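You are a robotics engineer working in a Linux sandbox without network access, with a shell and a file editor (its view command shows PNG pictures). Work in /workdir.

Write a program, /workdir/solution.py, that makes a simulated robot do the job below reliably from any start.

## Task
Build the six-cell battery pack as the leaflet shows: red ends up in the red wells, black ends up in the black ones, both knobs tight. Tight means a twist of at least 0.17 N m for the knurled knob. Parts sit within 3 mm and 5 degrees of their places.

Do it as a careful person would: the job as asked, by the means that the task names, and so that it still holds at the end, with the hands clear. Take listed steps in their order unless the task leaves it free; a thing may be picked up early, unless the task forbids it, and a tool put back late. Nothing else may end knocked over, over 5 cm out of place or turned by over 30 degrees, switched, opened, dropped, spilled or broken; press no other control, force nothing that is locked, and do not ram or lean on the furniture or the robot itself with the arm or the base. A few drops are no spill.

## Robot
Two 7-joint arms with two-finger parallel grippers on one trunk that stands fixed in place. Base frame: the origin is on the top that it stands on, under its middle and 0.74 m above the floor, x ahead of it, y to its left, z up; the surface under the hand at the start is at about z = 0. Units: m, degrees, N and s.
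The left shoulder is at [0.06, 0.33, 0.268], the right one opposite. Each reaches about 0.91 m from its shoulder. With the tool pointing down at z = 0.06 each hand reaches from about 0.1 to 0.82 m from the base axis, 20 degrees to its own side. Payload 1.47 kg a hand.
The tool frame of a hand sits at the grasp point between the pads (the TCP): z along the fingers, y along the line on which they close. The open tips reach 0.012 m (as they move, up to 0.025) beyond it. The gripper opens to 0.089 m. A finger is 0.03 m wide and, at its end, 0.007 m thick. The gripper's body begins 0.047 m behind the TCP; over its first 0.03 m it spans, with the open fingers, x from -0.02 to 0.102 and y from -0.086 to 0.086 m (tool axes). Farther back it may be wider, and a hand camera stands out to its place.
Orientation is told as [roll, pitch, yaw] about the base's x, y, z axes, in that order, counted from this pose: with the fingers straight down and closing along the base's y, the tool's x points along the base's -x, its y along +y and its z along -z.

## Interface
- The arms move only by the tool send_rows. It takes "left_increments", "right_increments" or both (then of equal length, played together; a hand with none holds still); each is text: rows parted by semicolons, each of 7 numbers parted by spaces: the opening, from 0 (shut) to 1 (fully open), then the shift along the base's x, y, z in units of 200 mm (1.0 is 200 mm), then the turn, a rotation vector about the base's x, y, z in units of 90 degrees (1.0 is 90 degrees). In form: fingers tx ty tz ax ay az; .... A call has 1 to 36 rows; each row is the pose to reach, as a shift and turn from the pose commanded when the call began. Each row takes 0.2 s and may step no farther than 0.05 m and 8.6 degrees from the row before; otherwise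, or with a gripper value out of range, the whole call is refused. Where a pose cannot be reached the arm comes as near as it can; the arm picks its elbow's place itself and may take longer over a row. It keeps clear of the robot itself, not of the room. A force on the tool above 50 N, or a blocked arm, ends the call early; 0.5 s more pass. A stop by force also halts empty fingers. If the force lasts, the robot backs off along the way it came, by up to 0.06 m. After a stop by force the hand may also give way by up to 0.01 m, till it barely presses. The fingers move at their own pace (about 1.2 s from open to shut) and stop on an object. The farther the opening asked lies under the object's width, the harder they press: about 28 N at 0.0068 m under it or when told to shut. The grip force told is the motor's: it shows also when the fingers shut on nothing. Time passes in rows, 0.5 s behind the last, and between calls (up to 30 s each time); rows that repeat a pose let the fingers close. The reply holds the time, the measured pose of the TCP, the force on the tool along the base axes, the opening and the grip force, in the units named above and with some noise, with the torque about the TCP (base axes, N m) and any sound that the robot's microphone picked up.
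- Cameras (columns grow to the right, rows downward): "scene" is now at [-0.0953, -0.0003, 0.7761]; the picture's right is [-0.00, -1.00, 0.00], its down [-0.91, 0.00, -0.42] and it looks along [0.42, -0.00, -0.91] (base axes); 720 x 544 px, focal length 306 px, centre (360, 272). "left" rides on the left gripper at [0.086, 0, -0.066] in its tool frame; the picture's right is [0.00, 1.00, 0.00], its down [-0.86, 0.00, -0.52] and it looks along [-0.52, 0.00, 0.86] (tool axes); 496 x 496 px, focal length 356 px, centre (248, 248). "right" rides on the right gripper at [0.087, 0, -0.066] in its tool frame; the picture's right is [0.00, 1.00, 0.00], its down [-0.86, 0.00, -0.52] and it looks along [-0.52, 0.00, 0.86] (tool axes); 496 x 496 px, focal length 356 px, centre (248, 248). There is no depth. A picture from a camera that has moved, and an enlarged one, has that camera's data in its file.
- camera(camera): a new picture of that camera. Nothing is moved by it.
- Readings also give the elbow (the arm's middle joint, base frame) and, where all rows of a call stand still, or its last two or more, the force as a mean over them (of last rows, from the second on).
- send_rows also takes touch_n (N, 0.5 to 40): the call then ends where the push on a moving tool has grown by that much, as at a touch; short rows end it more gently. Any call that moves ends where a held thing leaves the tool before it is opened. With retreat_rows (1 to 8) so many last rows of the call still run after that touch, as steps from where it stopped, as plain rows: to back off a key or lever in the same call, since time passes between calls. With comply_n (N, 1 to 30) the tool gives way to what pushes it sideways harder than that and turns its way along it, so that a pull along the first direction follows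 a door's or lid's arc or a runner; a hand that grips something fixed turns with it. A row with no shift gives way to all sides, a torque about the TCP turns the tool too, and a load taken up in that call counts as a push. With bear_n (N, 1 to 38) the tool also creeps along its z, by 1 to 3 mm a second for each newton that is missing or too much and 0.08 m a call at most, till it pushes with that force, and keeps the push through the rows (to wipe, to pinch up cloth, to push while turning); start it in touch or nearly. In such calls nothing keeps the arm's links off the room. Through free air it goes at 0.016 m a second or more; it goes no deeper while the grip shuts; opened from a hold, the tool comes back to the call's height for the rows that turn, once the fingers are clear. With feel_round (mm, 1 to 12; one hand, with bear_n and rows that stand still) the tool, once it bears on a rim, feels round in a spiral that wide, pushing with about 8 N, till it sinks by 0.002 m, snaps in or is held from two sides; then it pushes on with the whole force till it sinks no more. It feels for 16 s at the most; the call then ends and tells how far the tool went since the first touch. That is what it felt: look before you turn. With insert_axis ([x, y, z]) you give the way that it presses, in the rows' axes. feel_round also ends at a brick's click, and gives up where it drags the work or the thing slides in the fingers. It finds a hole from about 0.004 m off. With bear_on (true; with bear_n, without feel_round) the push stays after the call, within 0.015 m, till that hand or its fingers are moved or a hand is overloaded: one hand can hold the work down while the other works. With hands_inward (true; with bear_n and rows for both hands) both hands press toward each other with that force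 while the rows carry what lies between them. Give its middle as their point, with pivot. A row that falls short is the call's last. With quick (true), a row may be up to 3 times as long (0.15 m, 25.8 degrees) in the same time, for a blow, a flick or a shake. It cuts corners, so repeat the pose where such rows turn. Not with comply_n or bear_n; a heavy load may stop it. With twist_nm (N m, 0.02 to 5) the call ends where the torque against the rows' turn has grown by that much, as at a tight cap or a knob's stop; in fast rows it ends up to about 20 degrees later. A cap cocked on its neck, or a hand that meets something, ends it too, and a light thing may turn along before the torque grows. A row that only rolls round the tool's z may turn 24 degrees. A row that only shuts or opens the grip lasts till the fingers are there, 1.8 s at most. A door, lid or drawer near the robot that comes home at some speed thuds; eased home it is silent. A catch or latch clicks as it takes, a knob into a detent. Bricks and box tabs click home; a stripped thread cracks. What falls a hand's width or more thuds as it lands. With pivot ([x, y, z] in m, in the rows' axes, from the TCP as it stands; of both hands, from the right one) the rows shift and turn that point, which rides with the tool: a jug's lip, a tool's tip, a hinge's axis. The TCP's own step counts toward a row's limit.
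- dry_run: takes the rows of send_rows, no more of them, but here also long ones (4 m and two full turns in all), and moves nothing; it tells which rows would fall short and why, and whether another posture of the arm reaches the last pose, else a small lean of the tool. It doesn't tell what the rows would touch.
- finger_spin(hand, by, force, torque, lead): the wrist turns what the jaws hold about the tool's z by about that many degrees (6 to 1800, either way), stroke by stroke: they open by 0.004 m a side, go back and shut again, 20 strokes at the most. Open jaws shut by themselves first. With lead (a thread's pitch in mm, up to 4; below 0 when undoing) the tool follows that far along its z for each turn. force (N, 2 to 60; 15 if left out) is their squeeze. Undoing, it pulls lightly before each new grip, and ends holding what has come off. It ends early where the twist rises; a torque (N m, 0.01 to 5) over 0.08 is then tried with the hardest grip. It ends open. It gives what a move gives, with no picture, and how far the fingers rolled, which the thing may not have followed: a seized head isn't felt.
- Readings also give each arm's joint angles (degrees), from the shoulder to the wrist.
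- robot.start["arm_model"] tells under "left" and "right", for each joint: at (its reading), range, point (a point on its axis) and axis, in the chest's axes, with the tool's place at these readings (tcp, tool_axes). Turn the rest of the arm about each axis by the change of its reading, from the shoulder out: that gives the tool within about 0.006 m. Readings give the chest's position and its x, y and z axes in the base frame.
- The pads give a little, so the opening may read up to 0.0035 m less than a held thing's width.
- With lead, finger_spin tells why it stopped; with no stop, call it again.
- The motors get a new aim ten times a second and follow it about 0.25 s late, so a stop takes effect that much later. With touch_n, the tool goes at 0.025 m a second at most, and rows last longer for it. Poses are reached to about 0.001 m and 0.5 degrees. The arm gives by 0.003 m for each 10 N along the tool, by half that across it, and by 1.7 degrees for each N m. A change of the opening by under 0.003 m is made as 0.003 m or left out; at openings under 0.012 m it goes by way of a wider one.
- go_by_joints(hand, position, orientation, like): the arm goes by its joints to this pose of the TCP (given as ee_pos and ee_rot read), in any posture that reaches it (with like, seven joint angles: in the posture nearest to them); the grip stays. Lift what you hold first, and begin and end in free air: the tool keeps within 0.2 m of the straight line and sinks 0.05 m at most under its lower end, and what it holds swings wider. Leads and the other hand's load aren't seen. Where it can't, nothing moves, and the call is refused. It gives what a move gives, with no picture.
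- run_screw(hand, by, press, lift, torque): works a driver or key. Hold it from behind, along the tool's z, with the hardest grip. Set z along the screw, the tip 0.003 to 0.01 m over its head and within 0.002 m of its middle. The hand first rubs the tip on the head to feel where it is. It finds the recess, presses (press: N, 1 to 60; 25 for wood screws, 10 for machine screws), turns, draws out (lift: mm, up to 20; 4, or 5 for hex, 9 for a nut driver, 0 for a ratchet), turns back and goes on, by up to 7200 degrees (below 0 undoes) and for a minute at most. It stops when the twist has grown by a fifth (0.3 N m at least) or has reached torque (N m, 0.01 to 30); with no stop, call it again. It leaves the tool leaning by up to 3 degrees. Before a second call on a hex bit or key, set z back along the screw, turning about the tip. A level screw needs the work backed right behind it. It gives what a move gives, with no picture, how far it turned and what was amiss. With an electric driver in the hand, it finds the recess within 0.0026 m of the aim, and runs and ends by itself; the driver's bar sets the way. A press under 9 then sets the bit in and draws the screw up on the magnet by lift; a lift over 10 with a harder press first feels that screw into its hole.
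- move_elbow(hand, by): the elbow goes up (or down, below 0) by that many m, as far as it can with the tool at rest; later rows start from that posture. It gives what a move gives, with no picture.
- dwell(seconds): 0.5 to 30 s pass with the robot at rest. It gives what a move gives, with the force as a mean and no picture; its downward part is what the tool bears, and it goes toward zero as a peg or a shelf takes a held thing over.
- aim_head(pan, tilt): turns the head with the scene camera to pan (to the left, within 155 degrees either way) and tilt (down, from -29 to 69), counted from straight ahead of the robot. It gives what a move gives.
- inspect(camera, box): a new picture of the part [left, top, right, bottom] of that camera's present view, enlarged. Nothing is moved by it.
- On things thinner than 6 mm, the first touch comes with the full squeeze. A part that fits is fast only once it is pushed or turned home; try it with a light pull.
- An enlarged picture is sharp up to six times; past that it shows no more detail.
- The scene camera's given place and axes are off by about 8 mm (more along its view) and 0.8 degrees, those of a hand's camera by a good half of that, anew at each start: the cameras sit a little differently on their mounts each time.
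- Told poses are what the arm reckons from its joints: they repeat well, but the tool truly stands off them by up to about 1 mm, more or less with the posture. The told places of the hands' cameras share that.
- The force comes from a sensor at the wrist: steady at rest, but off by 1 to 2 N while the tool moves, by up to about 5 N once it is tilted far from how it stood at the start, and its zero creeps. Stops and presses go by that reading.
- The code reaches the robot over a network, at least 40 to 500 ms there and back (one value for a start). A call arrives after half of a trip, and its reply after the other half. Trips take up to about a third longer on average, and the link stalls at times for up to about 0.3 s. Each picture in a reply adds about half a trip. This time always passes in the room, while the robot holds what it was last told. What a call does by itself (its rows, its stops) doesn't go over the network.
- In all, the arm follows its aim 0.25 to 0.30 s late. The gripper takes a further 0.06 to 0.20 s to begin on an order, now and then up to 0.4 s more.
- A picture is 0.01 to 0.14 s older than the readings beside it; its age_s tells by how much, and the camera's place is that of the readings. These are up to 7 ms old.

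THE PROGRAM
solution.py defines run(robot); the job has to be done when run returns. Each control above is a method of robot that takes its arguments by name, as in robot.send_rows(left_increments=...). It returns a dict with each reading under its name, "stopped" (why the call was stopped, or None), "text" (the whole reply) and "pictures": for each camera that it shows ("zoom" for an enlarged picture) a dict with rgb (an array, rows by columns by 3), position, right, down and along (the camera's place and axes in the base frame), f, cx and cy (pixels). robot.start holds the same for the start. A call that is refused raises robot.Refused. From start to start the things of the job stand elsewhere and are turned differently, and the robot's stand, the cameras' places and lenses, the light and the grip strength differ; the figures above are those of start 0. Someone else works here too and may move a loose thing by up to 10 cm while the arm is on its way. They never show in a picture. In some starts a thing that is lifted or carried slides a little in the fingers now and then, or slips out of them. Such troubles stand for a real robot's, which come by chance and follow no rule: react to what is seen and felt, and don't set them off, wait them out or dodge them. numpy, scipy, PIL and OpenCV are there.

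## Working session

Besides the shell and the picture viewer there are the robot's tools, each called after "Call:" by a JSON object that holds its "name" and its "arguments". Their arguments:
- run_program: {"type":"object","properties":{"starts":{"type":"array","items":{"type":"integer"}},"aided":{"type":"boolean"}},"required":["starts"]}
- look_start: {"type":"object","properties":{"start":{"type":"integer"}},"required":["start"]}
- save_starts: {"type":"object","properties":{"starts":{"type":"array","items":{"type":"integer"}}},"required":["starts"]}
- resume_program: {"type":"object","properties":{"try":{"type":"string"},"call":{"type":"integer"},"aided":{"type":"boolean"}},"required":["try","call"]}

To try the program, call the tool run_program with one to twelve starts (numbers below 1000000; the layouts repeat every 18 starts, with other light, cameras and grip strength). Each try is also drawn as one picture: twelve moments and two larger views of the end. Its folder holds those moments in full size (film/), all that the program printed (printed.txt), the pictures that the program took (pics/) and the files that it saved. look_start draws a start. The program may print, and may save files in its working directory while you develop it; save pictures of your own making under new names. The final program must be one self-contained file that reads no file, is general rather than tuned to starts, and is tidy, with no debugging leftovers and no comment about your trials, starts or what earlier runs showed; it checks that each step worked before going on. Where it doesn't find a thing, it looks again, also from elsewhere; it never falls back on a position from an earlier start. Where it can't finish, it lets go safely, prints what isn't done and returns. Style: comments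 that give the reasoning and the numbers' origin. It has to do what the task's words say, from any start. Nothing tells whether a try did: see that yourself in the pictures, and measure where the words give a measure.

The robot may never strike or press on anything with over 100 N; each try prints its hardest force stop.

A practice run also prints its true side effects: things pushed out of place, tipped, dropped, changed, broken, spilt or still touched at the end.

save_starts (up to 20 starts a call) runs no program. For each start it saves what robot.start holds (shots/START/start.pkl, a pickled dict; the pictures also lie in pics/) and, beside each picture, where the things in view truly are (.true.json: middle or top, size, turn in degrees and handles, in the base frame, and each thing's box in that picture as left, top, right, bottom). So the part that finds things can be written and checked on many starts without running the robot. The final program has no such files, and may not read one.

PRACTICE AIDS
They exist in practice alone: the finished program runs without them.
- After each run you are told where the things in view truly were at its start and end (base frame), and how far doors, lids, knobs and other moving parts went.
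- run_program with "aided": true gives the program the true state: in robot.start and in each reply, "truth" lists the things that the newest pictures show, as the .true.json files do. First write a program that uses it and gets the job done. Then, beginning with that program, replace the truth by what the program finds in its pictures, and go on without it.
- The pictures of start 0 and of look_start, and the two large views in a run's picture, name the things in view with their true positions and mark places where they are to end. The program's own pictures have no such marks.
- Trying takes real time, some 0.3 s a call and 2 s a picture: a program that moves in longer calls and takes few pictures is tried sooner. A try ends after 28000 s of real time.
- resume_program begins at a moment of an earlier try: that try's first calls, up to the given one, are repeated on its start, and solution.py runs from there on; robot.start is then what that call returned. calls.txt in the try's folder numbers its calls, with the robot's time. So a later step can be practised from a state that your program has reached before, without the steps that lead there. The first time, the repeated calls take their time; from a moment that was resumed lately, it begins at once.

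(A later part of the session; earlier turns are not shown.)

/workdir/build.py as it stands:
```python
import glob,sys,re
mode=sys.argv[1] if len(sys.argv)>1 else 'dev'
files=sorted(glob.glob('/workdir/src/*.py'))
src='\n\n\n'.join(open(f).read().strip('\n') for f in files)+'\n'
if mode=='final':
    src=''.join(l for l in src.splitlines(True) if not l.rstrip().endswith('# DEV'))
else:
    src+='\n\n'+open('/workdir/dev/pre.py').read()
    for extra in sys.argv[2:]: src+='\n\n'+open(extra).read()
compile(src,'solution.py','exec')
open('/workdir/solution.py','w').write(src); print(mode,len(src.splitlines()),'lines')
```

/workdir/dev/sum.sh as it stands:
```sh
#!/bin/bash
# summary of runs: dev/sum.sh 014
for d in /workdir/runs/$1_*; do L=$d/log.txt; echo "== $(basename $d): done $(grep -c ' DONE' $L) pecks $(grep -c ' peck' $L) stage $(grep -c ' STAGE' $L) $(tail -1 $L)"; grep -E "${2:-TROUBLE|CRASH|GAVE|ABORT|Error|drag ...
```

```bash
cd /workdir; dev/sum.sh 025 "TROUBLE|CRASH|GAVE|ABORT|INJECT|PRINT" 125 | grep -v "on purpose" | sed 's/; the commanded.*//' | awk '/^==/{n=0} n++<17'
```

```text
== 025_start72: done 2 pecks 2 stage 2  421.1 END cpu 20 real 517
 320.3 TROUBLE the left arm was stopped: stopped in row 2 (left hand): the arm was blocked (hand on something outside); the c
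 347.8 TROUBLE go_by_joints was refused: it found no way there; nothing moved
 353.0 TROUBLE go_by_joints was refused: it found no way there; nothing moved
 356.4 TROUBLE go_by_joints was refused: it found no way there; nothing moved
 359.8 TROUBLE go_by_joints was refused: it found no way there; nothing moved
 363.2 TROUBLE go_by_joints was refused: it found no way there; nothing moved
 366.6 TROUBLE go_by_joints was refused: it found no way there; nothing moved
 370.0 TROUBLE go_by_joints was refused: it found no way there; nothing moved
 373.4 TROUBLE go_by_joints was refused: it found no way there; nothing moved
 376.8 TROUBLE go_by_joints was refused: it found no way there; nothing moved
 380.2 TROUBLE go_by_joints was refused: it found no way there; nothing moved
 383.6 TROUBLE go_by_joints was refused: it found no way there; nothing moved
 387.0 TROUBLE go_by_joints was refused: it found no way there; nothing moved
 390.4 TROUBLE go_by_joints was refused: it found no way there; nothing moved
 393.8 TROUBLE go_by_joints was refused: it found no way there; nothing moved
 397.2 TROUBLE go_by_joints was refused: it found no way there; nothing moved
== 025_start74: done 13 pecks 12 stage 9 2683.6 END cpu 232 real 3203
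 214.0 TROUBLE the left arm was stopped: stopped in row 6 (left hand): the held thing left the tool
 789.2 INJECT grid (285.3 -55.7 151.6|y90.0 t179.7) op 0.0
 887.3 INJECT grid (271.6 -31.9 149.6|y90.2 t179.7) op 0.0
1000.5 INJECT grid (271.7 -16.2 149.2|y90.0 t179.9) op 0.0
1112.6 INJECT grid (273.8 -30.0 160.3|y77.7 t175.1) op 0.0
1616.5 INJECT cover (271.3 -30.2 149.7|y-89.9 t179.9) op 0.0
1715.1 TROUBLE the right arm was stopped: stopped in row 5 (right hand): the held thing left the tool
1872.6 INJECT cover (277.6 -150.2 161.0|y-16.1 t167.6) op 0.0
2683.6 PRINT The pack is built and both knobs are tight.
== 025_start76: done 6 pecks 6 stage 10 2001.9 END cpu 235 real 2243
 114.8 TROUBLE the left arm was stopped: stopped in row 5 (left hand): the held thing left the tool
 233.6 INJECT cell (321.3 126.6 197.8|y-84.1 t179.5) op 0.0
 306.2 INJECT cell (389.4 28.6 174.7|y-77.5 t130.8) op 0.0
 482.3 TROUBLE the right arm was stopped: stopped in row 5 (right hand): the held thing left the tool
 563.7 TROUBLE the fingers did not close on the cell
 623.5 TROUBLE the fingers did not close on the cell
 788.4 TROUBLE the fingers did not close on the cell
1295.3 INJECT grid (318.5 19.6 150.8|y89.4 t179.8) op 0.0
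1398.1 INJECT grid (318.0 20.0 154.1|y90.0 t179.0) op 0.0
1465.6 TROUBLE the grid cannot be taken where it lies
1509.0 TROUBLE the grid cannot be taken where it lies
1537.9 TROUBLE the grid cannot be taken where it lies
1581.1 TROUBLE the grid cannot be taken where it lies
1624.3 TROUBLE the grid cannot be taken where it lies
1666.5 TROUBLE the grid cannot be taken where it lies
1710.1 TROUBLE the grid cannot be taken where it lies
== 025_start77: done 13 pecks 11 stage 1 1785.4 END cpu 166 real 2380
 709.9 INJECT cover (322.3 -8.1 149.2|y90.2 t180.0) op 0.0
 775.7 TROUBLE the cover is not where it was seen
 795.6 TROUBLE the cover is not where it was seen
1409.2 INJECT knob (333.4 -37.5 154.7|y116.4 t179.6) op 0.0
1478.5 INJECT knob (332.5 -37.3 154.9|y122.2 t179.8) op 0.0
1785.4 PRINT The pack is built and both knobs are tight.
== 025_start78: done 13 pecks 10 stage 22 4066.0 END cpu 498 real 4280
 242.1 INJECT cell (413.3 72.4 156.1|y73.3 t143.3) op 0.0
 373.9 INJECT cell (408.5 114.9 146.0|y-93.0 t164.6) op 0.0
 431.2 TROUBLE the cell is not where it was seen
 490.9 TROUBLE the cell does not sit in the fingers as it should
 585.9 TROUBLE the right arm was stopped: stopped in row 5 (right hand): the held thing left the tool
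1079.1 TROUBLE the fingers did not close on the cell
1152.7 TROUBLE the fingers did not close on the cell
1219.2 TROUBLE the fingers did not close on the cell
1302.1 TROUBLE the fingers did not close on the cell
1445.4 TROUBLE the fingers did not close on the cell
1633.8 TROUBLE the left arm was stopped on its way: stopped in row 12 (left hand): the held thing left the tool; the commande
1898.9 TROUBLE the left arm was stopped: stopped in row 4 (left hand): the held thing left the tool
2178.3 TROUBLE the right arm was stopped: stopped in row 3 (right hand): the held thing left the tool
2394.5 TROUBLE the left arm was stopped on its way: stopped in row 12 (left hand): the held thing left the tool; the commande
2585.0 INJECT cover (316.4 -6.0 151.3|y-90.1 t179.8) op 0.0
2648.8 TROUBLE the cover is not where it was seen
== 025_start79: done 13 pecks 11 stage 11 2379.0 END cpu 182 real 2870
 413.7 INJECT cell (287.8 -46.3 189.3|y116.0 t179.8) op 0.0
 642.6 INJECT cell (299.1 47.3 206.6|y27.3 t179.8) op 0.0
 905.9 INJECT grid (269.0 -30.1 152.5|y90.2 t179.6) op 0.0
1698.5 TROUBLE the knob has moved
1750.4 TROUBLE the fingers did not close on the knob
1806.0 TROUBLE the fingers did not close on the knob
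1851.7 TROUBLE the fingers did not close on the knob
1896.5 TROUBLE the fingers did not close on the knob
2057.8 INJECT knob (270.1 -78.0 154.3|y133.7 t179.8) op 0.0
2379.0 PRINT The pack is built and both knobs are tight.
== 025_start80: done 13 pecks 11 stage 3 1759.4 END cpu 98 real 2322
 837.3 INJECT cover (319.9 19.6 150.3|y-89.9 t179.8) op 0.0
 982.5 INJECT knob (319.8 69.3 153.0|y75.9 t179.7) op 0.0
1143.0 INJECT knob (353.3 7.4 155.0|y24.8 t179.7) op 0.0
1759.4 PRINT The pack is built and both knobs are tight.
== 025_start82: done 13 pecks 11 stage 6 2350.4 END cpu 142 real 2761
 157.1 INJECT cell (324.7 35.5 169.4|y-92.5 t179.7) op 0.0
 811.1 INJECT grid (319.8 19.4 150.7|y90.2 t179.9) op 0.0
1126.9 TROUBLE the bridge has moved
1153.2 TROUBLE the bridge is not where it was seen
1917.2 INJECT knob (318.7 -28.6 154.6|y132.9 t179.9) op 0.0
2031.0 INJECT knob (394.8 -115.2 158.3|y64.1 t165.9) op 0.0
2350.4 PRINT The pack is built and both knobs are tight.
== 025_start83: done 13 pecks 11 stage 11 2680.3 END cpu 241 real 3157
 199.1 INJECT cell (318.1 23.0 183.3|y-63.1 t179.6) op 0.0
1102.7 INJECT grid (400.4 -99.1 102.3|y90.2 t170.3) op 0.0
1309.6 INJECT bridge (319.6 15.4 155.7|y89.4 t179.2) op 0.0
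1465.1 INJECT bridge (355.0 -53.1 155.9|y48.6 t179.8) op 0.0
1685.1 INJECT bridge (380.2 -207.7 105.0|y89.6 t144.3) op 0.0
1904.4 INJECT cover (317.9 -5.5 151.4|y-88.8 t179.9) op 0.0
2060.7 TROUBLE the knob has moved
2680.3 PRINT The pack is built and both knobs are tight.
== 025_start84: done 13 pecks 11 stage 6 2133.0 END cpu 182 real 2659
 154.4 INJECT cell (308.4 -5.6 168.0|y-119.3 t179.8) op 0.0
 311.5 INJECT cell (333.2 -30.6 170.4|y118.1 t179.7) op 0.0
 474.9 INJECT cell (387.2 269.7 92.7|y-105.8 t109.9) op 0.0
 575.9 INJECT cell (390.4 -128.3 126.7|y-36.2 t179.5) op 0.0
1030.7 INJECT grid (399.0 -138.1 119.7|y89.9 t172.6) op 0.0
1108.6 INJECT grid (319.8 -43.9 147.9|y90.2 t179.5) op 0.0
2133.0 PRINT The pack is built and both knobs are tight.
== 025_start85: done 13 pecks 11 stage 4 1993.4 END cpu 120 real 2418
 136.6 TROUBLE the right arm was stopped on its way: stopped in row 6 (right hand): the held thing left the tool; the command
 221.6 TROUBLE the cell does not sit in the fingers as it should
 491.3 INJECT cell (339.1 -194.1 205.0|y-14.2 t179.6) op 0.0
1309.8 INJECT knob (318.3 28.8 154.8|y69.4 t179.8) op 0.0
1993.4 PRINT The pack is built and both knobs are tight.
== 025_start86: done 10 pecks 10 stage 26 2391.9 END cpu 255 real 2793
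 602.7 INJECT bridge (277.1 -13.5 154.5|y69.2 t179.4) op 0.0
 730.0 INJECT bridge (270.7 13.1 153.9|y89.9 t179.6) op 0.0
 894.2 INJECT bridge (344.4 -122.2 127.8|y35.8 t154.7) op 0.0
1085.8 INJECT cover (269.8 20.1 150.5|y-89.9 t179.7) op 0.0
1221.1 INJECT cover (324.4 -124.4 126.4|y48.1 t172.7) op 0.0
1294.8 INJECT cover (331.3 -117.0 79.3|y60.4 t173.2) op 0.0
2383.8 PRINT Stopped: a cover could not be put in.
2383.8 GAVE UP a cover could not be put in
2391.9 PRINT Not done: the cover, knob 1, knob 2
```

```bash
cd /workdir; awk '$1>278 && $1<354' runs/025_start72/log.txt | grep -v " view " | sed "s/{'hand'.*}//" | cut -c1-270
```

```text
 280.0     .160 l send_rows x12  (277.5 701.2 294.3|y43.6 t179.9) op 88.7 g 0 F [-0.1  0.1 -0.4] M [-2. -2. -1.] q [ -6 -15 -48 116 -11  74  -7] e0.56 
 281.0     .161 l send_rows x2  (279.4 729.9 300.4|y45.0 t179.8) op 88.7 g 0 F [ 0.3  0.1 -0.1] M [-2.  4.  0.] q [ -6  -8 -53 110  -6  75 -11] e0.56 
 282.9     .162 l go_by_joints x1  (280.3 729.5 300.4|y44.9 t179.8) op 88.7 g 0 F [ 0.  -0.1 -0.1] M [2. 0. 1.] q [-59  -4  -2 110   0  74 -16] e0.56 
 282.9 STAGE cell l c16.3 w21 gap3 at[ 8. -0. 22.] lean-19/-14 yaw-177 -> (331 -199 t0) lean+70/+0 yaw-105
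 286.0     .165 l send_rows x12  (262.6 524.0 236.9|y-38.1 t171.1) op 27.2 g 0 F [0.2 0.  0.4] M [ 0.  3. -1.] q [-40 -40  -9 150   3  69 -86] e0.53 
 288.9     .166 l send_rows x12  (323.7 239.9 180.4|y-111.7 t163.4) op 27.2 g 0 F [0.  0.1 0.3] M [-1.  2. -2.] q [   4  -53   12  170   22   49 -111] e0.49 
 293.6     .167 l send_rows x12  (145.3 89.8 125.7|y-177.9 t155.4) op 27.2 g 0 F [ 0.5 -0.1  0.8] M [ 5. 10. -3.] q [121 -74 -47 178 -72  72 -54] e0.38 
 297.0     .168 l send_rows x4 {'touch_n': 5} (145.3 89.8 59.8|y-177.4 t155.2) op 27.2 g 0 F [0.4 0.4 0.3] M [-4.  6. -4.] q [124 -59 -66 180 -95  60 -42] e0.44 
 297.0 confirm d[ 0.1 -0.9  0.1] r[-0.   0.3  0.2] 0.79
 299.6     .170 l send_rows x10 {'touch_n': 3.5} (145.2 82.3 34.3|y-177.5 t155.2) op 27.2 g 0 F [0.3 0.4 0.7] M [-3.  7. -3.] q [ 133  -52  -76  177 -104   57  -33] e0.46 
 301.2     .171 l send_rows x3  (145.2 82.3 34.2|y-177.5 t155.2) op 21.2 g 28 F [0.1 0.4 0.7] M [-3.  7. -3.] q [ 133  -52  -76  177 -104   57  -33] e0.46 
 302.8     .172 l send_rows x5  (145.6 89.5 59.5|y-177.5 t155.2) op 21.2 g 28 F [ 0.3  0.1 -0.2] M [ 1.  6. -2.] q [124 -58 -66 180 -94  60 -42] e0.44 
 302.8 held d[-0.1  0.  -0.1] r[-0.   0.1 -0.1] 0.86 | loose d[-0.1  0.  -0.2] r[-0.   0.2 -0.1] 0.90
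 304.4     .174 l move_elbow x1  (145.0 89.7 59.8|y-177.6 t155.2) op 21.2 g 28 F [ 0.3  0.6 -0.1] M [-6.  5. -4.] q [ 87 -32 -24 181 -77  23 -45] e0.54  left hand out of reach, approached as far as the arm can: row 1
 308.1     .175 l send_rows x12  (246.8 -51.8 128.7|y-148.8 t136.8) op 21.2 g 28 F [-0.4  1.3  0.2] M [-3. -5.  5.] q [ 133  -58  -95  153 -101   18  -20] e0.42 
 309.8     .176 l move_elbow x1  (247.0 -51.5 129.1|y-148.8 t136.9) op 21.2 g 28 F [0.1 0.6 0.1] M [ 3.  0. -1.] q [ 143  -30 -101  142 -132   -7   26] e0.52  left hand out of reach, approached as far as the arm can: row 1
 311.9     .177 l send_rows x8  (336.9 -176.3 127.6|y-104.9 t110.2) op 21.2 g 28 F [-0.5  1.2  0. ] M [ 8. -5. 12.] q [ 172  -67 -126  105 -124  -26   41] e0.35 
 313.0     .178 l move_elbow x1  (336.7 -176.5 127.6|y-105.1 t110.3) op 21.2 g 28 F [-0.4  1.4  0.4] M [ 9. -5. 12.] q [ 175  -64 -131  107 -114  -30   32] e0.37  left hand out of reach, approached as far as the arm can: row 1
 316.4     .179 l send_rows x4 {'touch_n': 5} (338.2 -176.8 64.2|y-105.5 t110.3) op 21.2 g 28 F [-0.7  1.1  0.1] M [ 6. -5. 13.] q [ 176  -74 -133  103 -115  -28   25] e0.31  the left wrist leant on something, up to 19 N: 
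 316.4 held d[0.1 0.  0. ] r[ 0.1 -0.   0.1] 0.83 | loose d[-0.1  0.   0.2] r[ 0.  -0.1  0.1] 0.82
 317.5     .181 l send_rows x2  (340.1 -176.8 64.0|y-106.4 t110.1) op 21.2 g 28 F [-0.7  0.9 -0.2] M [ 4. -5. 12.] q [ 176  -74 -133  103 -115  -28   24] e0.31  the left wrist leant on something, up to 28 N: 
 318.4     .182 l send_rows x2  (343.1 -177.8 64.3|y-106.3 t110.0) op 21.2 g 28 F [-0.7  1.2  0.4] M [ 9. -7. 13.] q [ 175  -75 -132  103 -114  -27   24] e0.31  the left wrist leant on something, up to 32 N:  hardest press of base, trunk or arm so far: 32 N
 319.4     .183 l send_rows x2  (334.3 -178.0 63.2|y-106.1 t109.8) op 21.2 g 28 F [0.  1.1 0.7] M [11. -6.  7.] q [ 174  -76 -131  105 -114  -25   22] e0.31  the left wrist leant on something, up to 39 N:  hardest press of base, trunk or arm so far: 33 N
 320.3     .184 l send_rows x22 {'touch_n': 2.5} (333.4 -177.5 64.2|y-106.1 t109.5) op 21.2 g 28 F [-0.6  0.9  0.3] M [11. -6. 11.] q [ 174  -76 -131  105 -114  -26   22] e0.31 stopped in row 2 (left hand): the arm was blocked (hand on something outside) the left wrist 
 320.3 TROUBLE the left arm was stopped: stopped in row 2 (left hand): the arm was blocked (hand on something outside); the commanded pose is now the measured one
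 321.2     .185 l move_elbow x1  (332.9 -177.4 64.0|y-106.0 t109.5) op 21.2 g 28 F [-0.5  1.1  0.1] M [ 7. -5. 11.] q [ 175  -74 -132  106 -111  -27   20] e0.31  left hand out of reach, approached as far as the arm can: row 1 hardest press of base, trunk or arm so far: 
 323.6     .186 l send_rows x9  (332.6 -177.6 220.3|y-106.1 t109.6) op 21.2 g 28 F [-1.1  1.1  0.5] M [12. -9. 18.] q [ 174  -50 -127  108 -114  -34   46] e0.43  hardest press of base, trunk or arm so far: 56 N stops so far: 1
 324.6     .187 l move_elbow x1  (332.6 -177.6 220.1|y-106.2 t109.6) op 21.2 g 28 F [-0.8  0.9  0.1] M [ 7. -6. 14.] q [ 175  -48 -129  108 -112  -35   44] e0.44  left hand out of reach, approached as far as the arm can: row 1 hardest press of base, trunk or arm so far:
 327.5     .188 l send_rows x12  (333.6 -177.1 220.7|y167.3 t109.8) op 21.2 g 28 F [-0.7  0.9 -0.2] M [ 3. -5. 13.] q [ 168  -60 -113  102 -143  -26  -13] e0.40  hardest press of base, trunk or arm so far: 56 N stops so far: 1
 328.8     .189 l move_elbow x1  (334.3 -177.1 220.1|y167.5 t109.8) op 21.2 g 28 F [-1.2  1.   0. ] M [ 5. -8. 20.] q [ 174  -49 -128  107 -115  -34  -35] e0.43  left hand out of reach, approached as far as the arm can: row 1 hardest press of base, trunk or arm so far: 
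 331.7     .190 l send_rows x12  (334.2 -177.2 220.7|y110.3 t109.8) op 21.2 g 28 F [-0.5  1.1 -0.5] M [-1. -2.  9.] q [ 167  -60 -112  102 -146  -25  -94] e0.40  hardest press of base, trunk or arm so far: 56 N stops so far: 1
 333.0     .191 l move_elbow x1  (334.1 -177.4 220.1|y110.6 t109.8) op 21.2 g 28 F [-1.  1.  0.] M [ 6. -7. 16.] q [ 174  -49 -128  108 -114  -34 -120] e0.44  left hand out of reach, approached as far as the arm can: row 1 hardest press of base, trunk or arm so far: 56 
 336.0     .192 l send_rows x12  (335.9 -177.6 220.7|y-7.2 t109.7) op 21.2 g 28 F [-1.   1.2  0.1] M [ 6. -6. 17.] q [ 167  -62 -110  102 -152  -24 -172] e0.39  hardest press of base, trunk or arm so far: 56 N stops so far: 1
 337.0     .193 l move_elbow x1  (335.8 -177.5 220.4|y-7.2 t109.8) op 21.2 g 28 F [-0.8  1.1  0.1] M [ 6. -6. 14.] q [ 167  -62 -110  102 -152  -24 -172] e0.39  left hand out of reach, approached as far as the arm can: row 1 hardest press of base, trunk or arm so far: 5
 338.6     .194 l send_rows x12  (335.9 -177.3 222.7|y-16.7 t110.2) op 21.2 g 28 F [-0.1  1.2  0.6] M [11. -4.  4.] q [ 166  -66 -102   99 -174  -24 -176] e0.38  left hand out of reach, approached as far as the arm can: row 5 (row 5: joint 5, 7 at its end (1 is at the s
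 339.5     .195 l move_elbow x1  (335.7 -177.6 222.2|y-16.9 t110.3) op 21.2 g 28 F [-0.8  1.3  0. ] M [ 4. -5. 16.] q [ 166  -66 -102   99 -174  -24 -176] e0.38  left hand out of reach, approached as far as the arm can: row 1 hardest press of base, trunk or arm so far: 
 342.5     .196 l send_rows x12  (313.1 178.9 252.8|y0.3 t137.7) op 21.2 g 28 F [0.2 0.1 0.5] M [10.  0. -2.] q [  96  -35  -79  126 -171  -59 -161] e0.51  hardest press of base, trunk or arm so far: 56 N stops so far: 1
 343.6     .197 l move_elbow x1  (313.5 178.7 252.9|y0.3 t137.6) op 21.2 g 28 F [-0.2  0.6 -0.5] M [-4. -2.  4.] q [  93  -24  -83  127 -159  -61 -175] e0.54  left hand out of reach, approached as far as the arm can: row 1 hardest press of base, trunk or arm so far: 56 
 345.7     .198 l send_rows x12  (332.8 389.8 271.4|y17.6 t153.5) op 21.2 g 28 F [-0.1  0.4 -0.5] M [-4. -1.  1.] q [  82  -18  -98  112 -175  -79 -176] e0.54  left hand out of reach, approached as far as the arm can: row 8 (row 8: joint 5, 7 at its end (1 is at the sho
 346.6     .199 l move_elbow x1  (332.9 389.4 271.3|y17.5 t153.5) op 21.2 g 28 F [ 0.   0.4 -0.7] M [-5.  0.  1.] q [  82  -18  -98  112 -175  -79 -176] e0.54  left hand out of reach, approached as far as the arm can: row 1 hardest press of base, trunk or arm so far: 56
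 347.8     .200 l send_rows x3  (333.0 389.2 300.7|y17.5 t153.5) op 21.2 g 27 F [-0.2 -0.1 -0.3] M [ 4. -2.  0.] q [  80  -17  -95  108 -174  -83 -175] e0.55  hardest press of base, trunk or arm so far: 56 N stops so far: 1
 347.8 TROUBLE go_by_joints was refused: it found no way there; nothing moved
 348.8     .201 l move_elbow x1  (333.0 389.3 300.6|y17.5 t153.5) op 21.2 g 28 F [-0.1 -0.1 -0.4] M [ 3. -2.  0.] q [  80  -17  -96  108 -174  -83 -175] e0.55  left hand out of reach, approached as far as the arm can: row 1 hardest press of base, trunk or arm so far: 56
 349.5     .202 l send_rows x12  (336.2 375.1 298.7|y13.7 t155.3) op 21.2 g 28 F [ 0.2  0.2 -0.2] M [-2.  3. -1.] q [  79  -17  -90  109 -175  -82 -175] e0.55  left hand out of reach, approached as far as the arm can: row 1 (row 1: joint 5, 7 at its end (1 is at the sho
 350.4     .203 l move_elbow x1  (336.0 375.2 298.7|y13.7 t155.3) op 21.2 g 28 F [-0.2  0.2 -0.4] M [-2. -3.  2.] q [  78  -17  -90  109 -175  -82 -175] e0.55  left hand out of reach, approached as far as the arm can: row 1 hardest press of base, trunk or arm so far: 56
 351.2     .204 l send_rows x12  (335.8 377.6 299.5|y13.7 t155.3) op 21.2 g 28 F [-0.1  0.1 -0.6] M [-1. -1.  1.] q [  78  -18  -91  109 -176  -82 -175] e0.55  left hand out of reach, approached as far as the arm can: row 1 (row 1: joint 5, 7 at its end (1 is at the sho
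 352.0     .205 l move_elbow x1  (335.7 377.5 299.5|y13.7 t155.3) op 21.2 g 28 F [-0.1  0.  -0.5] M [ 0. -1.  1.] q [  78  -18  -91  109 -176  -82 -175] e0.55  left hand out of reach, approached as far as the arm can: row 1 hardest press of base, trunk or arm so far: 56
 353.0     .206 l send_rows x2  (335.8 377.5 299.5|y13.7 t155.3) op 21.2 g 28 F [-0.1  0.1 -0.6] M [-2.  0.  1.] q [  78  -18  -91  109 -176  -82 -175] e0.55  hardest press of base, trunk or arm so far: 56 N stops so far: 1
 353.0 TROUBLE go_by_joints was refused: it found no way there; nothing moved
```

```bash
cd /workdir; awk '$1>1085' runs/025_start86/log.txt | grep -E "STAGE|DIRECT|examined|set down|TROUBLE" | cut -c1-150 | head -36
```

```text
1085.8 TROUBLE dropped on purpose
1140.0 examined cover (328.4 -112.0 16.9|y131.0 t180.0) 0.99 was (328.3 -112.5 16.5|y130.7 t180.0)
1154.5 STAGE cover r c5.9 w53 gap6 at[ 0.  0. 24.] lean-9/+0 yaw-48 -> (310 -139 t180) lean-10/+0 yaw29
1183.6 set down at d[-0.8  0.5  7.5] r[-0.1 -0.1  0. ]
1194.7 examined cover (310.4 -139.0 21.6|y-149.9 t176.0) 0.91 was (309.8 -138.9 24.5|y-150.0 t179.8)
1194.7 STAGE cover r c5.9 w53 gap6 at[-0.  0. 23.] lean-9/-1 yaw30 -> (330 -119 t180) lean-6/+0 yaw59
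1221.1 TROUBLE dropped on purpose
1270.8 examined cover (309.3 -138.2 21.4|y31.6 t175.9) 0.97 was (309.4 -139.0 20.3|y31.7 t176.1)
1270.8 STAGE cover r c5.9 w53 gap6 at[-0.  0. 23.] lean-9/-2 yaw31 -> (330 -119 t180) lean-6/+0 yaw59
1294.8 TROUBLE dropped on purpose
1345.1 examined cover (330.9 -118.1 16.7|y62.0 t180.0) 1.00 was (330.3 -118.6 17.3|y61.8 t180.0)
1345.1 STAGE cover r c5.9 w53 gap6 at[ 0.  0. 24.] lean-9/+0 yaw62 -> (310 -139 t180) lean-9/+0 yaw30
1372.7 set down at d[ 0.3 -0.7  7.4] r[-0.3  0.1  0.3]
1392.9 examined cover (311.5 -139.7 21.7|y30.3 t175.1) 0.95 was (310.8 -140.0 24.4|y30.3 t179.7)
1392.9 STAGE cover r c6.0 w53 gap6 at[ 0.  0. 23.] lean-9/-2 yaw30 -> (330 -119 t180) lean-6/+0 yaw59
1425.9 set down at d[-0.6 -0.6  0.1] r[-0.2 -0.2 -0.1]
1436.9 examined cover (329.9 -119.5 16.9|y60.0 t180.0) 0.99 was (329.9 -120.0 17.1|y59.9 t179.7)
1447.2 STAGE cover r c5.9 w53 gap6 at[ 0.  0. 24.] lean-9/+0 yaw59 -> (310 -139 t180) lean-10/+0 yaw30
1473.1 set down at d[-0.5  0.   7.6] r[0.2 0.  0.1]
1484.1 examined cover (310.5 -138.8 21.6|y30.2 t176.1) 0.90 was (310.0 -139.3 24.6|y30.1 t179.8)
1493.6 STAGE cover r c5.9 w53 gap6 at[ 0.  0. 23.] lean-9/-1 yaw30 -> (330 -119 t180) lean-6/+0 yaw59
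1521.0 set down at d[0.5 0.1 0. ] r[-0.1 -0.1  0.2]
1532.1 examined cover (331.6 -118.3 16.8|y60.6 t180.0) 1.00 was (331.0 -119.2 17.0|y60.2 t179.9)
1541.5 STAGE cover r c5.9 w53 gap6 at[ 0.  0. 24.] lean-9/+0 yaw60 -> (310 -139 t180) lean-10/+0 yaw30
1565.9 set down at d[-0.2 -0.4  7.4] r[-0.3  0.2  0.1]
1587.3 examined cover (311.0 -139.4 21.5|y30.0 t176.1) 0.91 was (310.4 -139.8 24.4|y30.1 t179.7)
1596.8 STAGE cover r c5.9 w53 gap6 at[ 0.  0. 23.] lean-9/-1 yaw30 -> (330 -119 t180) lean-6/+0 yaw59
1625.5 set down at d[ 0.2  0.6 -0.1] r[ 0.2 -0.2  0.1]
1647.0 examined cover (331.3 -118.5 16.9|y60.1 t180.0) 0.99 was (330.7 -118.8 16.9|y60.1 t179.8)
1659.5 STAGE cover r c5.8 w53 gap6 at[-0.  0. 24.] lean-9/+0 yaw60 -> (310 -139 t180) lean-10/+0 yaw30
1683.2 set down at d[ 0.6 -0.5  7.4] r[-0.3 -0.2  0.2]
1705.4 examined cover (311.4 -139.3 21.6|y30.4 t176.0) 0.96 was (311.2 -139.8 24.4|y30.2 t179.6)
1717.8 STAGE cover r c5.9 w53 gap6 at[-0.  0. 23.] lean-9/-1 yaw30 -> (330 -119 t180) lean-6/+0 yaw59
1745.0 set down at d[-0.5 -0.1  0.7] r[ 0.   0.2 -0.1]
1767.9 examined cover (330.2 -118.8 17.1|y60.1 t180.0) 0.99 was (330.0 -119.4 17.7|y59.9 t179.8)
1782.0 STAGE cover r c5.8 w53 gap6 at[ 0.  0. 24.] lean-9/+0 yaw60 -> (310 -139 t180) lean-10/+0 yaw30
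```

```bash
cd /workdir; wc -l src/*.py dev/*.py build.py; ls runs | tail -30
```

```text
   113 src/10_geom.py
    65 src/20_chain.py
   257 src/30_vision.py
   107 src/40_shapes.py
    86 src/45_calib.py
   253 src/50_hand.py
   195 src/55_world.py
   222 src/60_find.py
   290 src/65_plan.py
   240 src/70_station.py
   249 src/75_handle.py
   210 src/80_job.py
    35 dev/base0.py
    48 dev/base1.py
    24 dev/cal1.py
    45 dev/cal2.py
    51 dev/cal3.py
    29 dev/cal4.py
    31 dev/det.py
     7 dev/ed.py
    21 dev/exp_body.py
    12 dev/exp_elbow.py
    11 dev/exp_torque.py
    24 dev/kin.py
    15 dev/mont.py
    39 dev/plan.py
    51 dev/pre.py
    45 dev/reg.py
    24 dev/res.py
    23 dev/run_collect.py
    14 dev/run_dry.py
    19 dev/run_elbow.py
    17 dev/run_steps.py
     3 dev/show.py
    17 dev/slips.py
    11 dev/t.py
    14 dev/t1.py
    73 dev/util.py
    56 dev/x_drag.py
    19 dev/x_drop.py
    11 build.py
  3076 total
021_start65
021_start66
021_start67
021_start81
022_start0
023_start45
023_start64
023_start65
023_start68
023_start69
023_start70
023_start71
023_start72
023_start73
023_start74
023_start76
023_start81
024_start0
025_start72
025_start74
025_start76
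025_start77
025_start78
025_start79
025_start80
025_start82
025_start83
025_start84
025_start85
025_start86
```

```bash
cd /workdir; cat src/50_hand.py
```

```text
# ---------------------------------------------------------------- driving the robot

CRUISE = 0.16  # TCP height at which the finger tips pass 10 mm over the finished pack


class Trouble(Exception):
    """A step did not work; the job goes on from a fresh look."""


class OutOfReach(Trouble):
    """An arm did not get to a pose from the posture that it was in."""


class NotFound(Trouble):
    """A part was looked for all over the table in vain."""


def zoom_box(view, point, span):
    """A box in the view round a point, `span` metres across there (pictures are sharp up to six times)."""
    aspect = view.size / view.size.min()
    half = np.clip(view.per_mm(point) * span / MM, view.size.min() / 6, view.size.min()) * aspect / 2
    middle = np.clip(view.project(point) + 0.5, half, view.size - half)
    return [int(round(v)) for v in (*(middle - half), *(middle + half))]


class Hand:
    """One arm. Its poses are counted as its camera tells them, so that what it sees and where it goes agree."""

    def __init__(self, robot, side, readings):
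        self.robot, self.side, self.readings = robot, side, readings
        start = robot.start
        axes = Rotation.from_matrix(np.array(start["chest axes"]).T).as_matrix()
        self.chain = Chain(start["arm_model"][side], pose(axes, start["chest position"]))
        self.out = np.sign(self.chain.shoulder[1])  # +1 for the left arm
        self.mount, self.bias, self.white = np.eye(4), np.zeros(3), np.zeros(2)
        self.asked = OPEN
        self.load = None  # a Part whose pose is in the tool's axes
        self.width = 0.0  # of the load, between the pads
        self.missed = []  # poses that the arm turned out not to reach
        self.wide = View(start["pictures"][side])
        self.note_offset(self.wide)
        # Out to the side with the upper arm plumb: it hides nothing from the head and leaves the other arm room.
        self.rest = pose(upright(45 * self.out), self.chain.shoulder * [1, 1, 0] + [0.22, 0.4 * self.out, 0.3])

    def read(self, name):
        return self.readings[f"{self.side}_{name}"]

    def read_pose(self):
        return pose(Rotation.from_euler("xyz", self.read("ee_rot"), degrees=True).as_matrix() @ DOWN,
                    self.read("ee_pos"))

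    def note_offset(self, view):
        view.tool = view.told @ inv(CAMERA)
        read = self.read_pose()
        self.offset = np.concatenate([view.tool[:3, 3] - read[:3, 3], rotvec(view.tool[:3, :3] @ read[:3, :3].T)])

    @property
    def pose(self):
        return nudged(self.read_pose(), self.offset)

    @property
    def opening(self):
        return self.read("opening")

    @property
    def force(self):
        return np.array(self.readings.get(f"{self.side}_mean force", self.read("ft_force")), float)

    def holds(self):
        """Whether the part that was taken is still between the pads, which give by up to 3.5 mm."""
        return self.load is not None and self.opening > self.width - 4.5 * MM

    def call(self, control, **arguments):
        try:
            reply = getattr(self.robot, control)(**arguments)
        except self.robot.Refused as refusal:
            raise Trouble(f"{control} was refused: {refusal}") from refusal
        if f"{self.side}_ee_pos" in reply:
            self.readings.update(reply)
        DEV.call(self, control, arguments, reply)  # DEV
        return reply

    def rows(self, poses):
        """The arm takes its aims in whole millimetres and half degrees, so whole steps of these land nearest."""
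        now, last, rows = self.pose, np.zeros(3), []
        for T in poses:
            spin = np.degrees(rotvec(T[:3, :3] @ now[:3, :3].T))
            last = min((spin, spin - 360 * unit(spin)), key=lambda v: np.linalg.norm(v - last))
            rows.append((self.asked / OPEN, *np.round((T[:3, 3] - now[:3, 3]) / MM) / 200, *np.round(2 * last) / 180))
        return {f"{self.side}_increments": ";".join(" ".join(f"{v:.6f}" for v in row) for row in rows)}

    def play(self, poses, **options):
        """Goes through the poses, a row each; returns why the move stopped early, or None."""
        poses = list(poses)
        while poses:
            # A row is a turn from the call's start; past half a circle that is a poor way to tell a lean.
            now = self.pose
            n = next((i for i, T in enumerate(poses[:36]) if apart(T, now)[1] > 170), 36)
            reply = self.call("send_rows", **self.rows(poses[:n]), **options)
            if any("out of reach" in key for key in reply):
                self.missed.append(poses[-1])
                raise OutOfReach(f"the {self.side} arm fell short of a pose")
            if reply["stopped"]:
                return reply["stopped"]
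            poses = poses[n:]
        return None

    def cruise(self, poses, **options):
        """Like play, for long ways: a dozen rows at a time, before which the elbow is put back on top."""
        for first in range(0, len(poses), 12):
            self.raise_elbow()
            stop = self.play(poses[first:first + 12], **options)
            if stop:
                return stop
        return None

    def line(self, goal, speed=0.15, **options):
        """A straight move; rows last 0.2 s and may turn 8.6 degrees."""
        now = self.pose
        step = np.concatenate([goal[:3, 3] - now[:3, 3], rotvec(goal[:3, :3] @ now[:3, :3].T)])
        distance, degrees = apart(goal, now)
        n = int(np.ceil(max(distance / (0.2 * speed), degrees / 7, 1)))
        return self.play([nudged(now, step * k / n) for k in range(1, n + 1)] + [goal], **options)

    def go(self, goal, speed=0.15):
        """A straight move that should meet nothing."""
        stop = self.line(goal, speed)
        if stop:
            raise Trouble(f"the {self.side} arm was stopped: {stop}")

    def settle(self, goal, point=(0, 0, 0), speed=0.05):
        """Goes to the pose, till that point (tool axes) is as near to its place as the arm's steps allow."""
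        for again in range(3):
            now = self.pose
            turned = again < 2 and np.degrees(np.abs(rotvec(goal[:3, :3] @ now[:3, :3].T))).max() > 0.35
            R = (goal if turned else now)[:3, :3]
            aim = pose(R, apply(goal, point) - R @ point)
            if not turned and (np.abs(aim[:3, 3] - now[:3, 3]) < np.array([0.6 + 0.1 * again] * 2 + [1]) * MM).all():
                break
            self.go(aim, speed)

    def shift(self, by, speed=0.04):
        self.go(shifted(self.pose, by), speed)

    def feel(self, by, speed, push=3):
        """A straight move that ends at a touch of so many newtons; returns whether it did."""
        stop = self.line(shifted(self.pose, by), speed, touch_n=push)
        if stop and "as much as was asked" not in stop:
            raise Trouble(f"the {self.side} arm was stopped: {stop}")
        return bool(stop)

    def fingers(self, opening):
        self.asked = float(np.clip(opening, 0, OPEN))
        self.play([self.pose] * 3)

    @property
    def askew(self):
        """How far the upper arm or the forearm has rolled from the elbow-up posture that the plans count on."""
        return np.abs(self.chain.solve(self.pose)[0][0] - self.read("joint angles"))[[2, 4]].max()

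    def raise_elbow(self):
        """The upper arm rolls bit by bit as the wrist winds; past 55 degrees the elbow would soon swing out."""
        limit, before = 55, np.inf
        while limit < abs(self.read("joint angles")[2]) < before - 4:
            limit, before = 30, abs(self.read("joint angles")[2])
            self.call("move_elbow", hand=self.side, by=0.3)

    def go_to_rest(self):
        """Has the arm find its own way to the rest pose, in the elbow-up posture; the hand has to be in free air."""
        self.call("go_by_joints", hand=self.side, position=self.rest[:3, 3].tolist(),
                  orientation=Rotation.from_matrix(self.rest[:3, :3] @ DOWN).as_euler("xyz", degrees=True).tolist(),
                  like=self.chain.solve(self.rest)[0][0].tolist())

    def rise(self, height):
        if self.pose[2, 3] < height:
            self.raise_elbow()
            self.shift((height - self.pose[2, 3]) * Z, 0.1)

    def reaches(self, poses):
        """Asks the robot whether the arm gets to these poses in turn."""
        return "every row is in reach" in self.call("dry_run", **self.rows(poses))["text"]

    def strain(self, poses, world):
        """A cost for each pose, from nearness to the joints' limits and to things; infinite if it cannot be taken."""
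        q, room = self.chain.solve(poses)
        arm = self.chain.forearm(q)
        other_arm = pillar(np.eye(4), self.chain.shoulder * [1, -1, 1] / MM, 90, 0, 700)
        things = [thing for thing in world.solids() if thing not in world.feet] + [other_arm]
        gap = np.min([thing.distance(arm).min(1) for thing in things], 0) - FOREARM
        # The arm chooses its own elbow, which shifts the last joint by some tens of degrees, for better or worse.
        last = (self.chain.range[6, 1] - np.abs(q[:, 6])) / 3
        across = np.maximum(0, -self.out * poses[:, 1, 3])
        misses = alike(poses, self.missed)
        cost = 8 / np.maximum(np.minimum(room, last), 0.6) + 0.01 / (np.abs(gap) + 0.005) + 8 * across + 10 * misses
        return np.where((room > 5) & (gap > 0) & (misses < 2), cost, np.inf), q

    def look(self, point=None, span=0.1):
        """A picture of the hand's camera, enlarged round the point if one is given."""
        if point is None:
            picture = self.call("camera", camera=self.side)["pictures"][self.side]
        else:
            self.wide.pose = self.pose @ CAMERA @ self.mount
            box = zoom_box(self.wide, point, span)
            picture = self.call("inspect", camera=self.side, box=box)["pictures"]["zoom"]
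        view = View(picture, self.mount, self.bias, self.white)
        self.note_offset(view)
        view.fingers = [(piece, view.tool, 0.8 * MM) for piece in finger_shape(self.opening)]
        if self.load:
            view.held = [(piece, view.tool @ self.load.pose, 0.8 * MM) for piece in self.load.kind.shape
                         if piece.planes is not None]
        DEV.view(self.side, view)  # DEV
        return view

    def route(self, start, joints, goal, height):
        """Poses up to that height, across, and down to the goal, winding the wrist the way its joints allow."""
        first, last = self.chain.solve([start, goal])[0]
        first[6] = joints[6] + wrap(first[6] - joints[6])

        def split(R):
            lean = swing(-Z, R[:, 2])
            return rotvec(lean), heading(-(lean.T @ R)[:, 0])

        by_joints = self.chain.forward(np.linspace(first, last, 24))[0]
        yaws = np.unwrap([split(R)[1] for R in by_joints], period=360)
        (lean0, yaw0), (lean1, yaw1) = split(start[:3, :3]), split(goal[:3, :3])
        winding = yaws[-1] - yaws[0]
        winding += wrap(yaw1 - yaw0 - winding)
        a, b = (np.append(T[:2, 3], max(T[2, 3], height)) for T in (start, goal))
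        degrees = np.hypot(winding, np.degrees(np.linalg.norm(lean1 - lean0)))
        # The elbow folds up at about 0.2 m from the shoulder: swing round it rather than cut across.
        hub, shares = self.chain.shoulder[:2], np.linspace(0, 1, 101)
        path = a + (b - a) * shares[:, None]
        radii = np.linalg.norm(path[:, :2] - hub, axis=1, keepdims=True)
        widening = np.linalg.norm(b - a) + degrees / 500
        least = np.minimum(radii[0] + widening * shares, radii[-1] + widening * shares[::-1]).clip(0, 0.28)
        path[:, :2] = hub + unit(path[:, :2] - hub) * np.maximum(radii, least[:, None])
        # Rows of 30 mm and 7 degrees at the most.
        rows = np.append(0, np.cumsum(np.maximum(np.linalg.norm(np.diff(path, axis=0), axis=1) / 0.03, degrees / 700)))
        across = []
        for f in np.interp(np.linspace(0, rows[-1], int(rows[-1]) + 2)[1:], rows, shares):
            lean = Rotation.from_rotvec(lean0 + (lean1 - lean0) * f).as_matrix()
            across.append(pose(lean @ turn(Z, yaw0 + winding * f) @ DOWN, [np.interp(f, shares, p) for p in path.T]))

        def climb(T, z0, z1):
            steps = int(np.ceil(abs(z1 - z0) / 0.025 - 1e-6))
            return [pose(T[:3, :3], (*T[:2, 3], z)) for z in np.linspace(z0, z1, steps + 1)[1:]]

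        # Rows cut corners, so each corner's pose is given twice.
        up, down = climb(start, start[2, 3], a[2]), climb(goal, b[2], goal[2, 3])
        return up + up[-1:], across + across[-1:], down + down[-1:]
```

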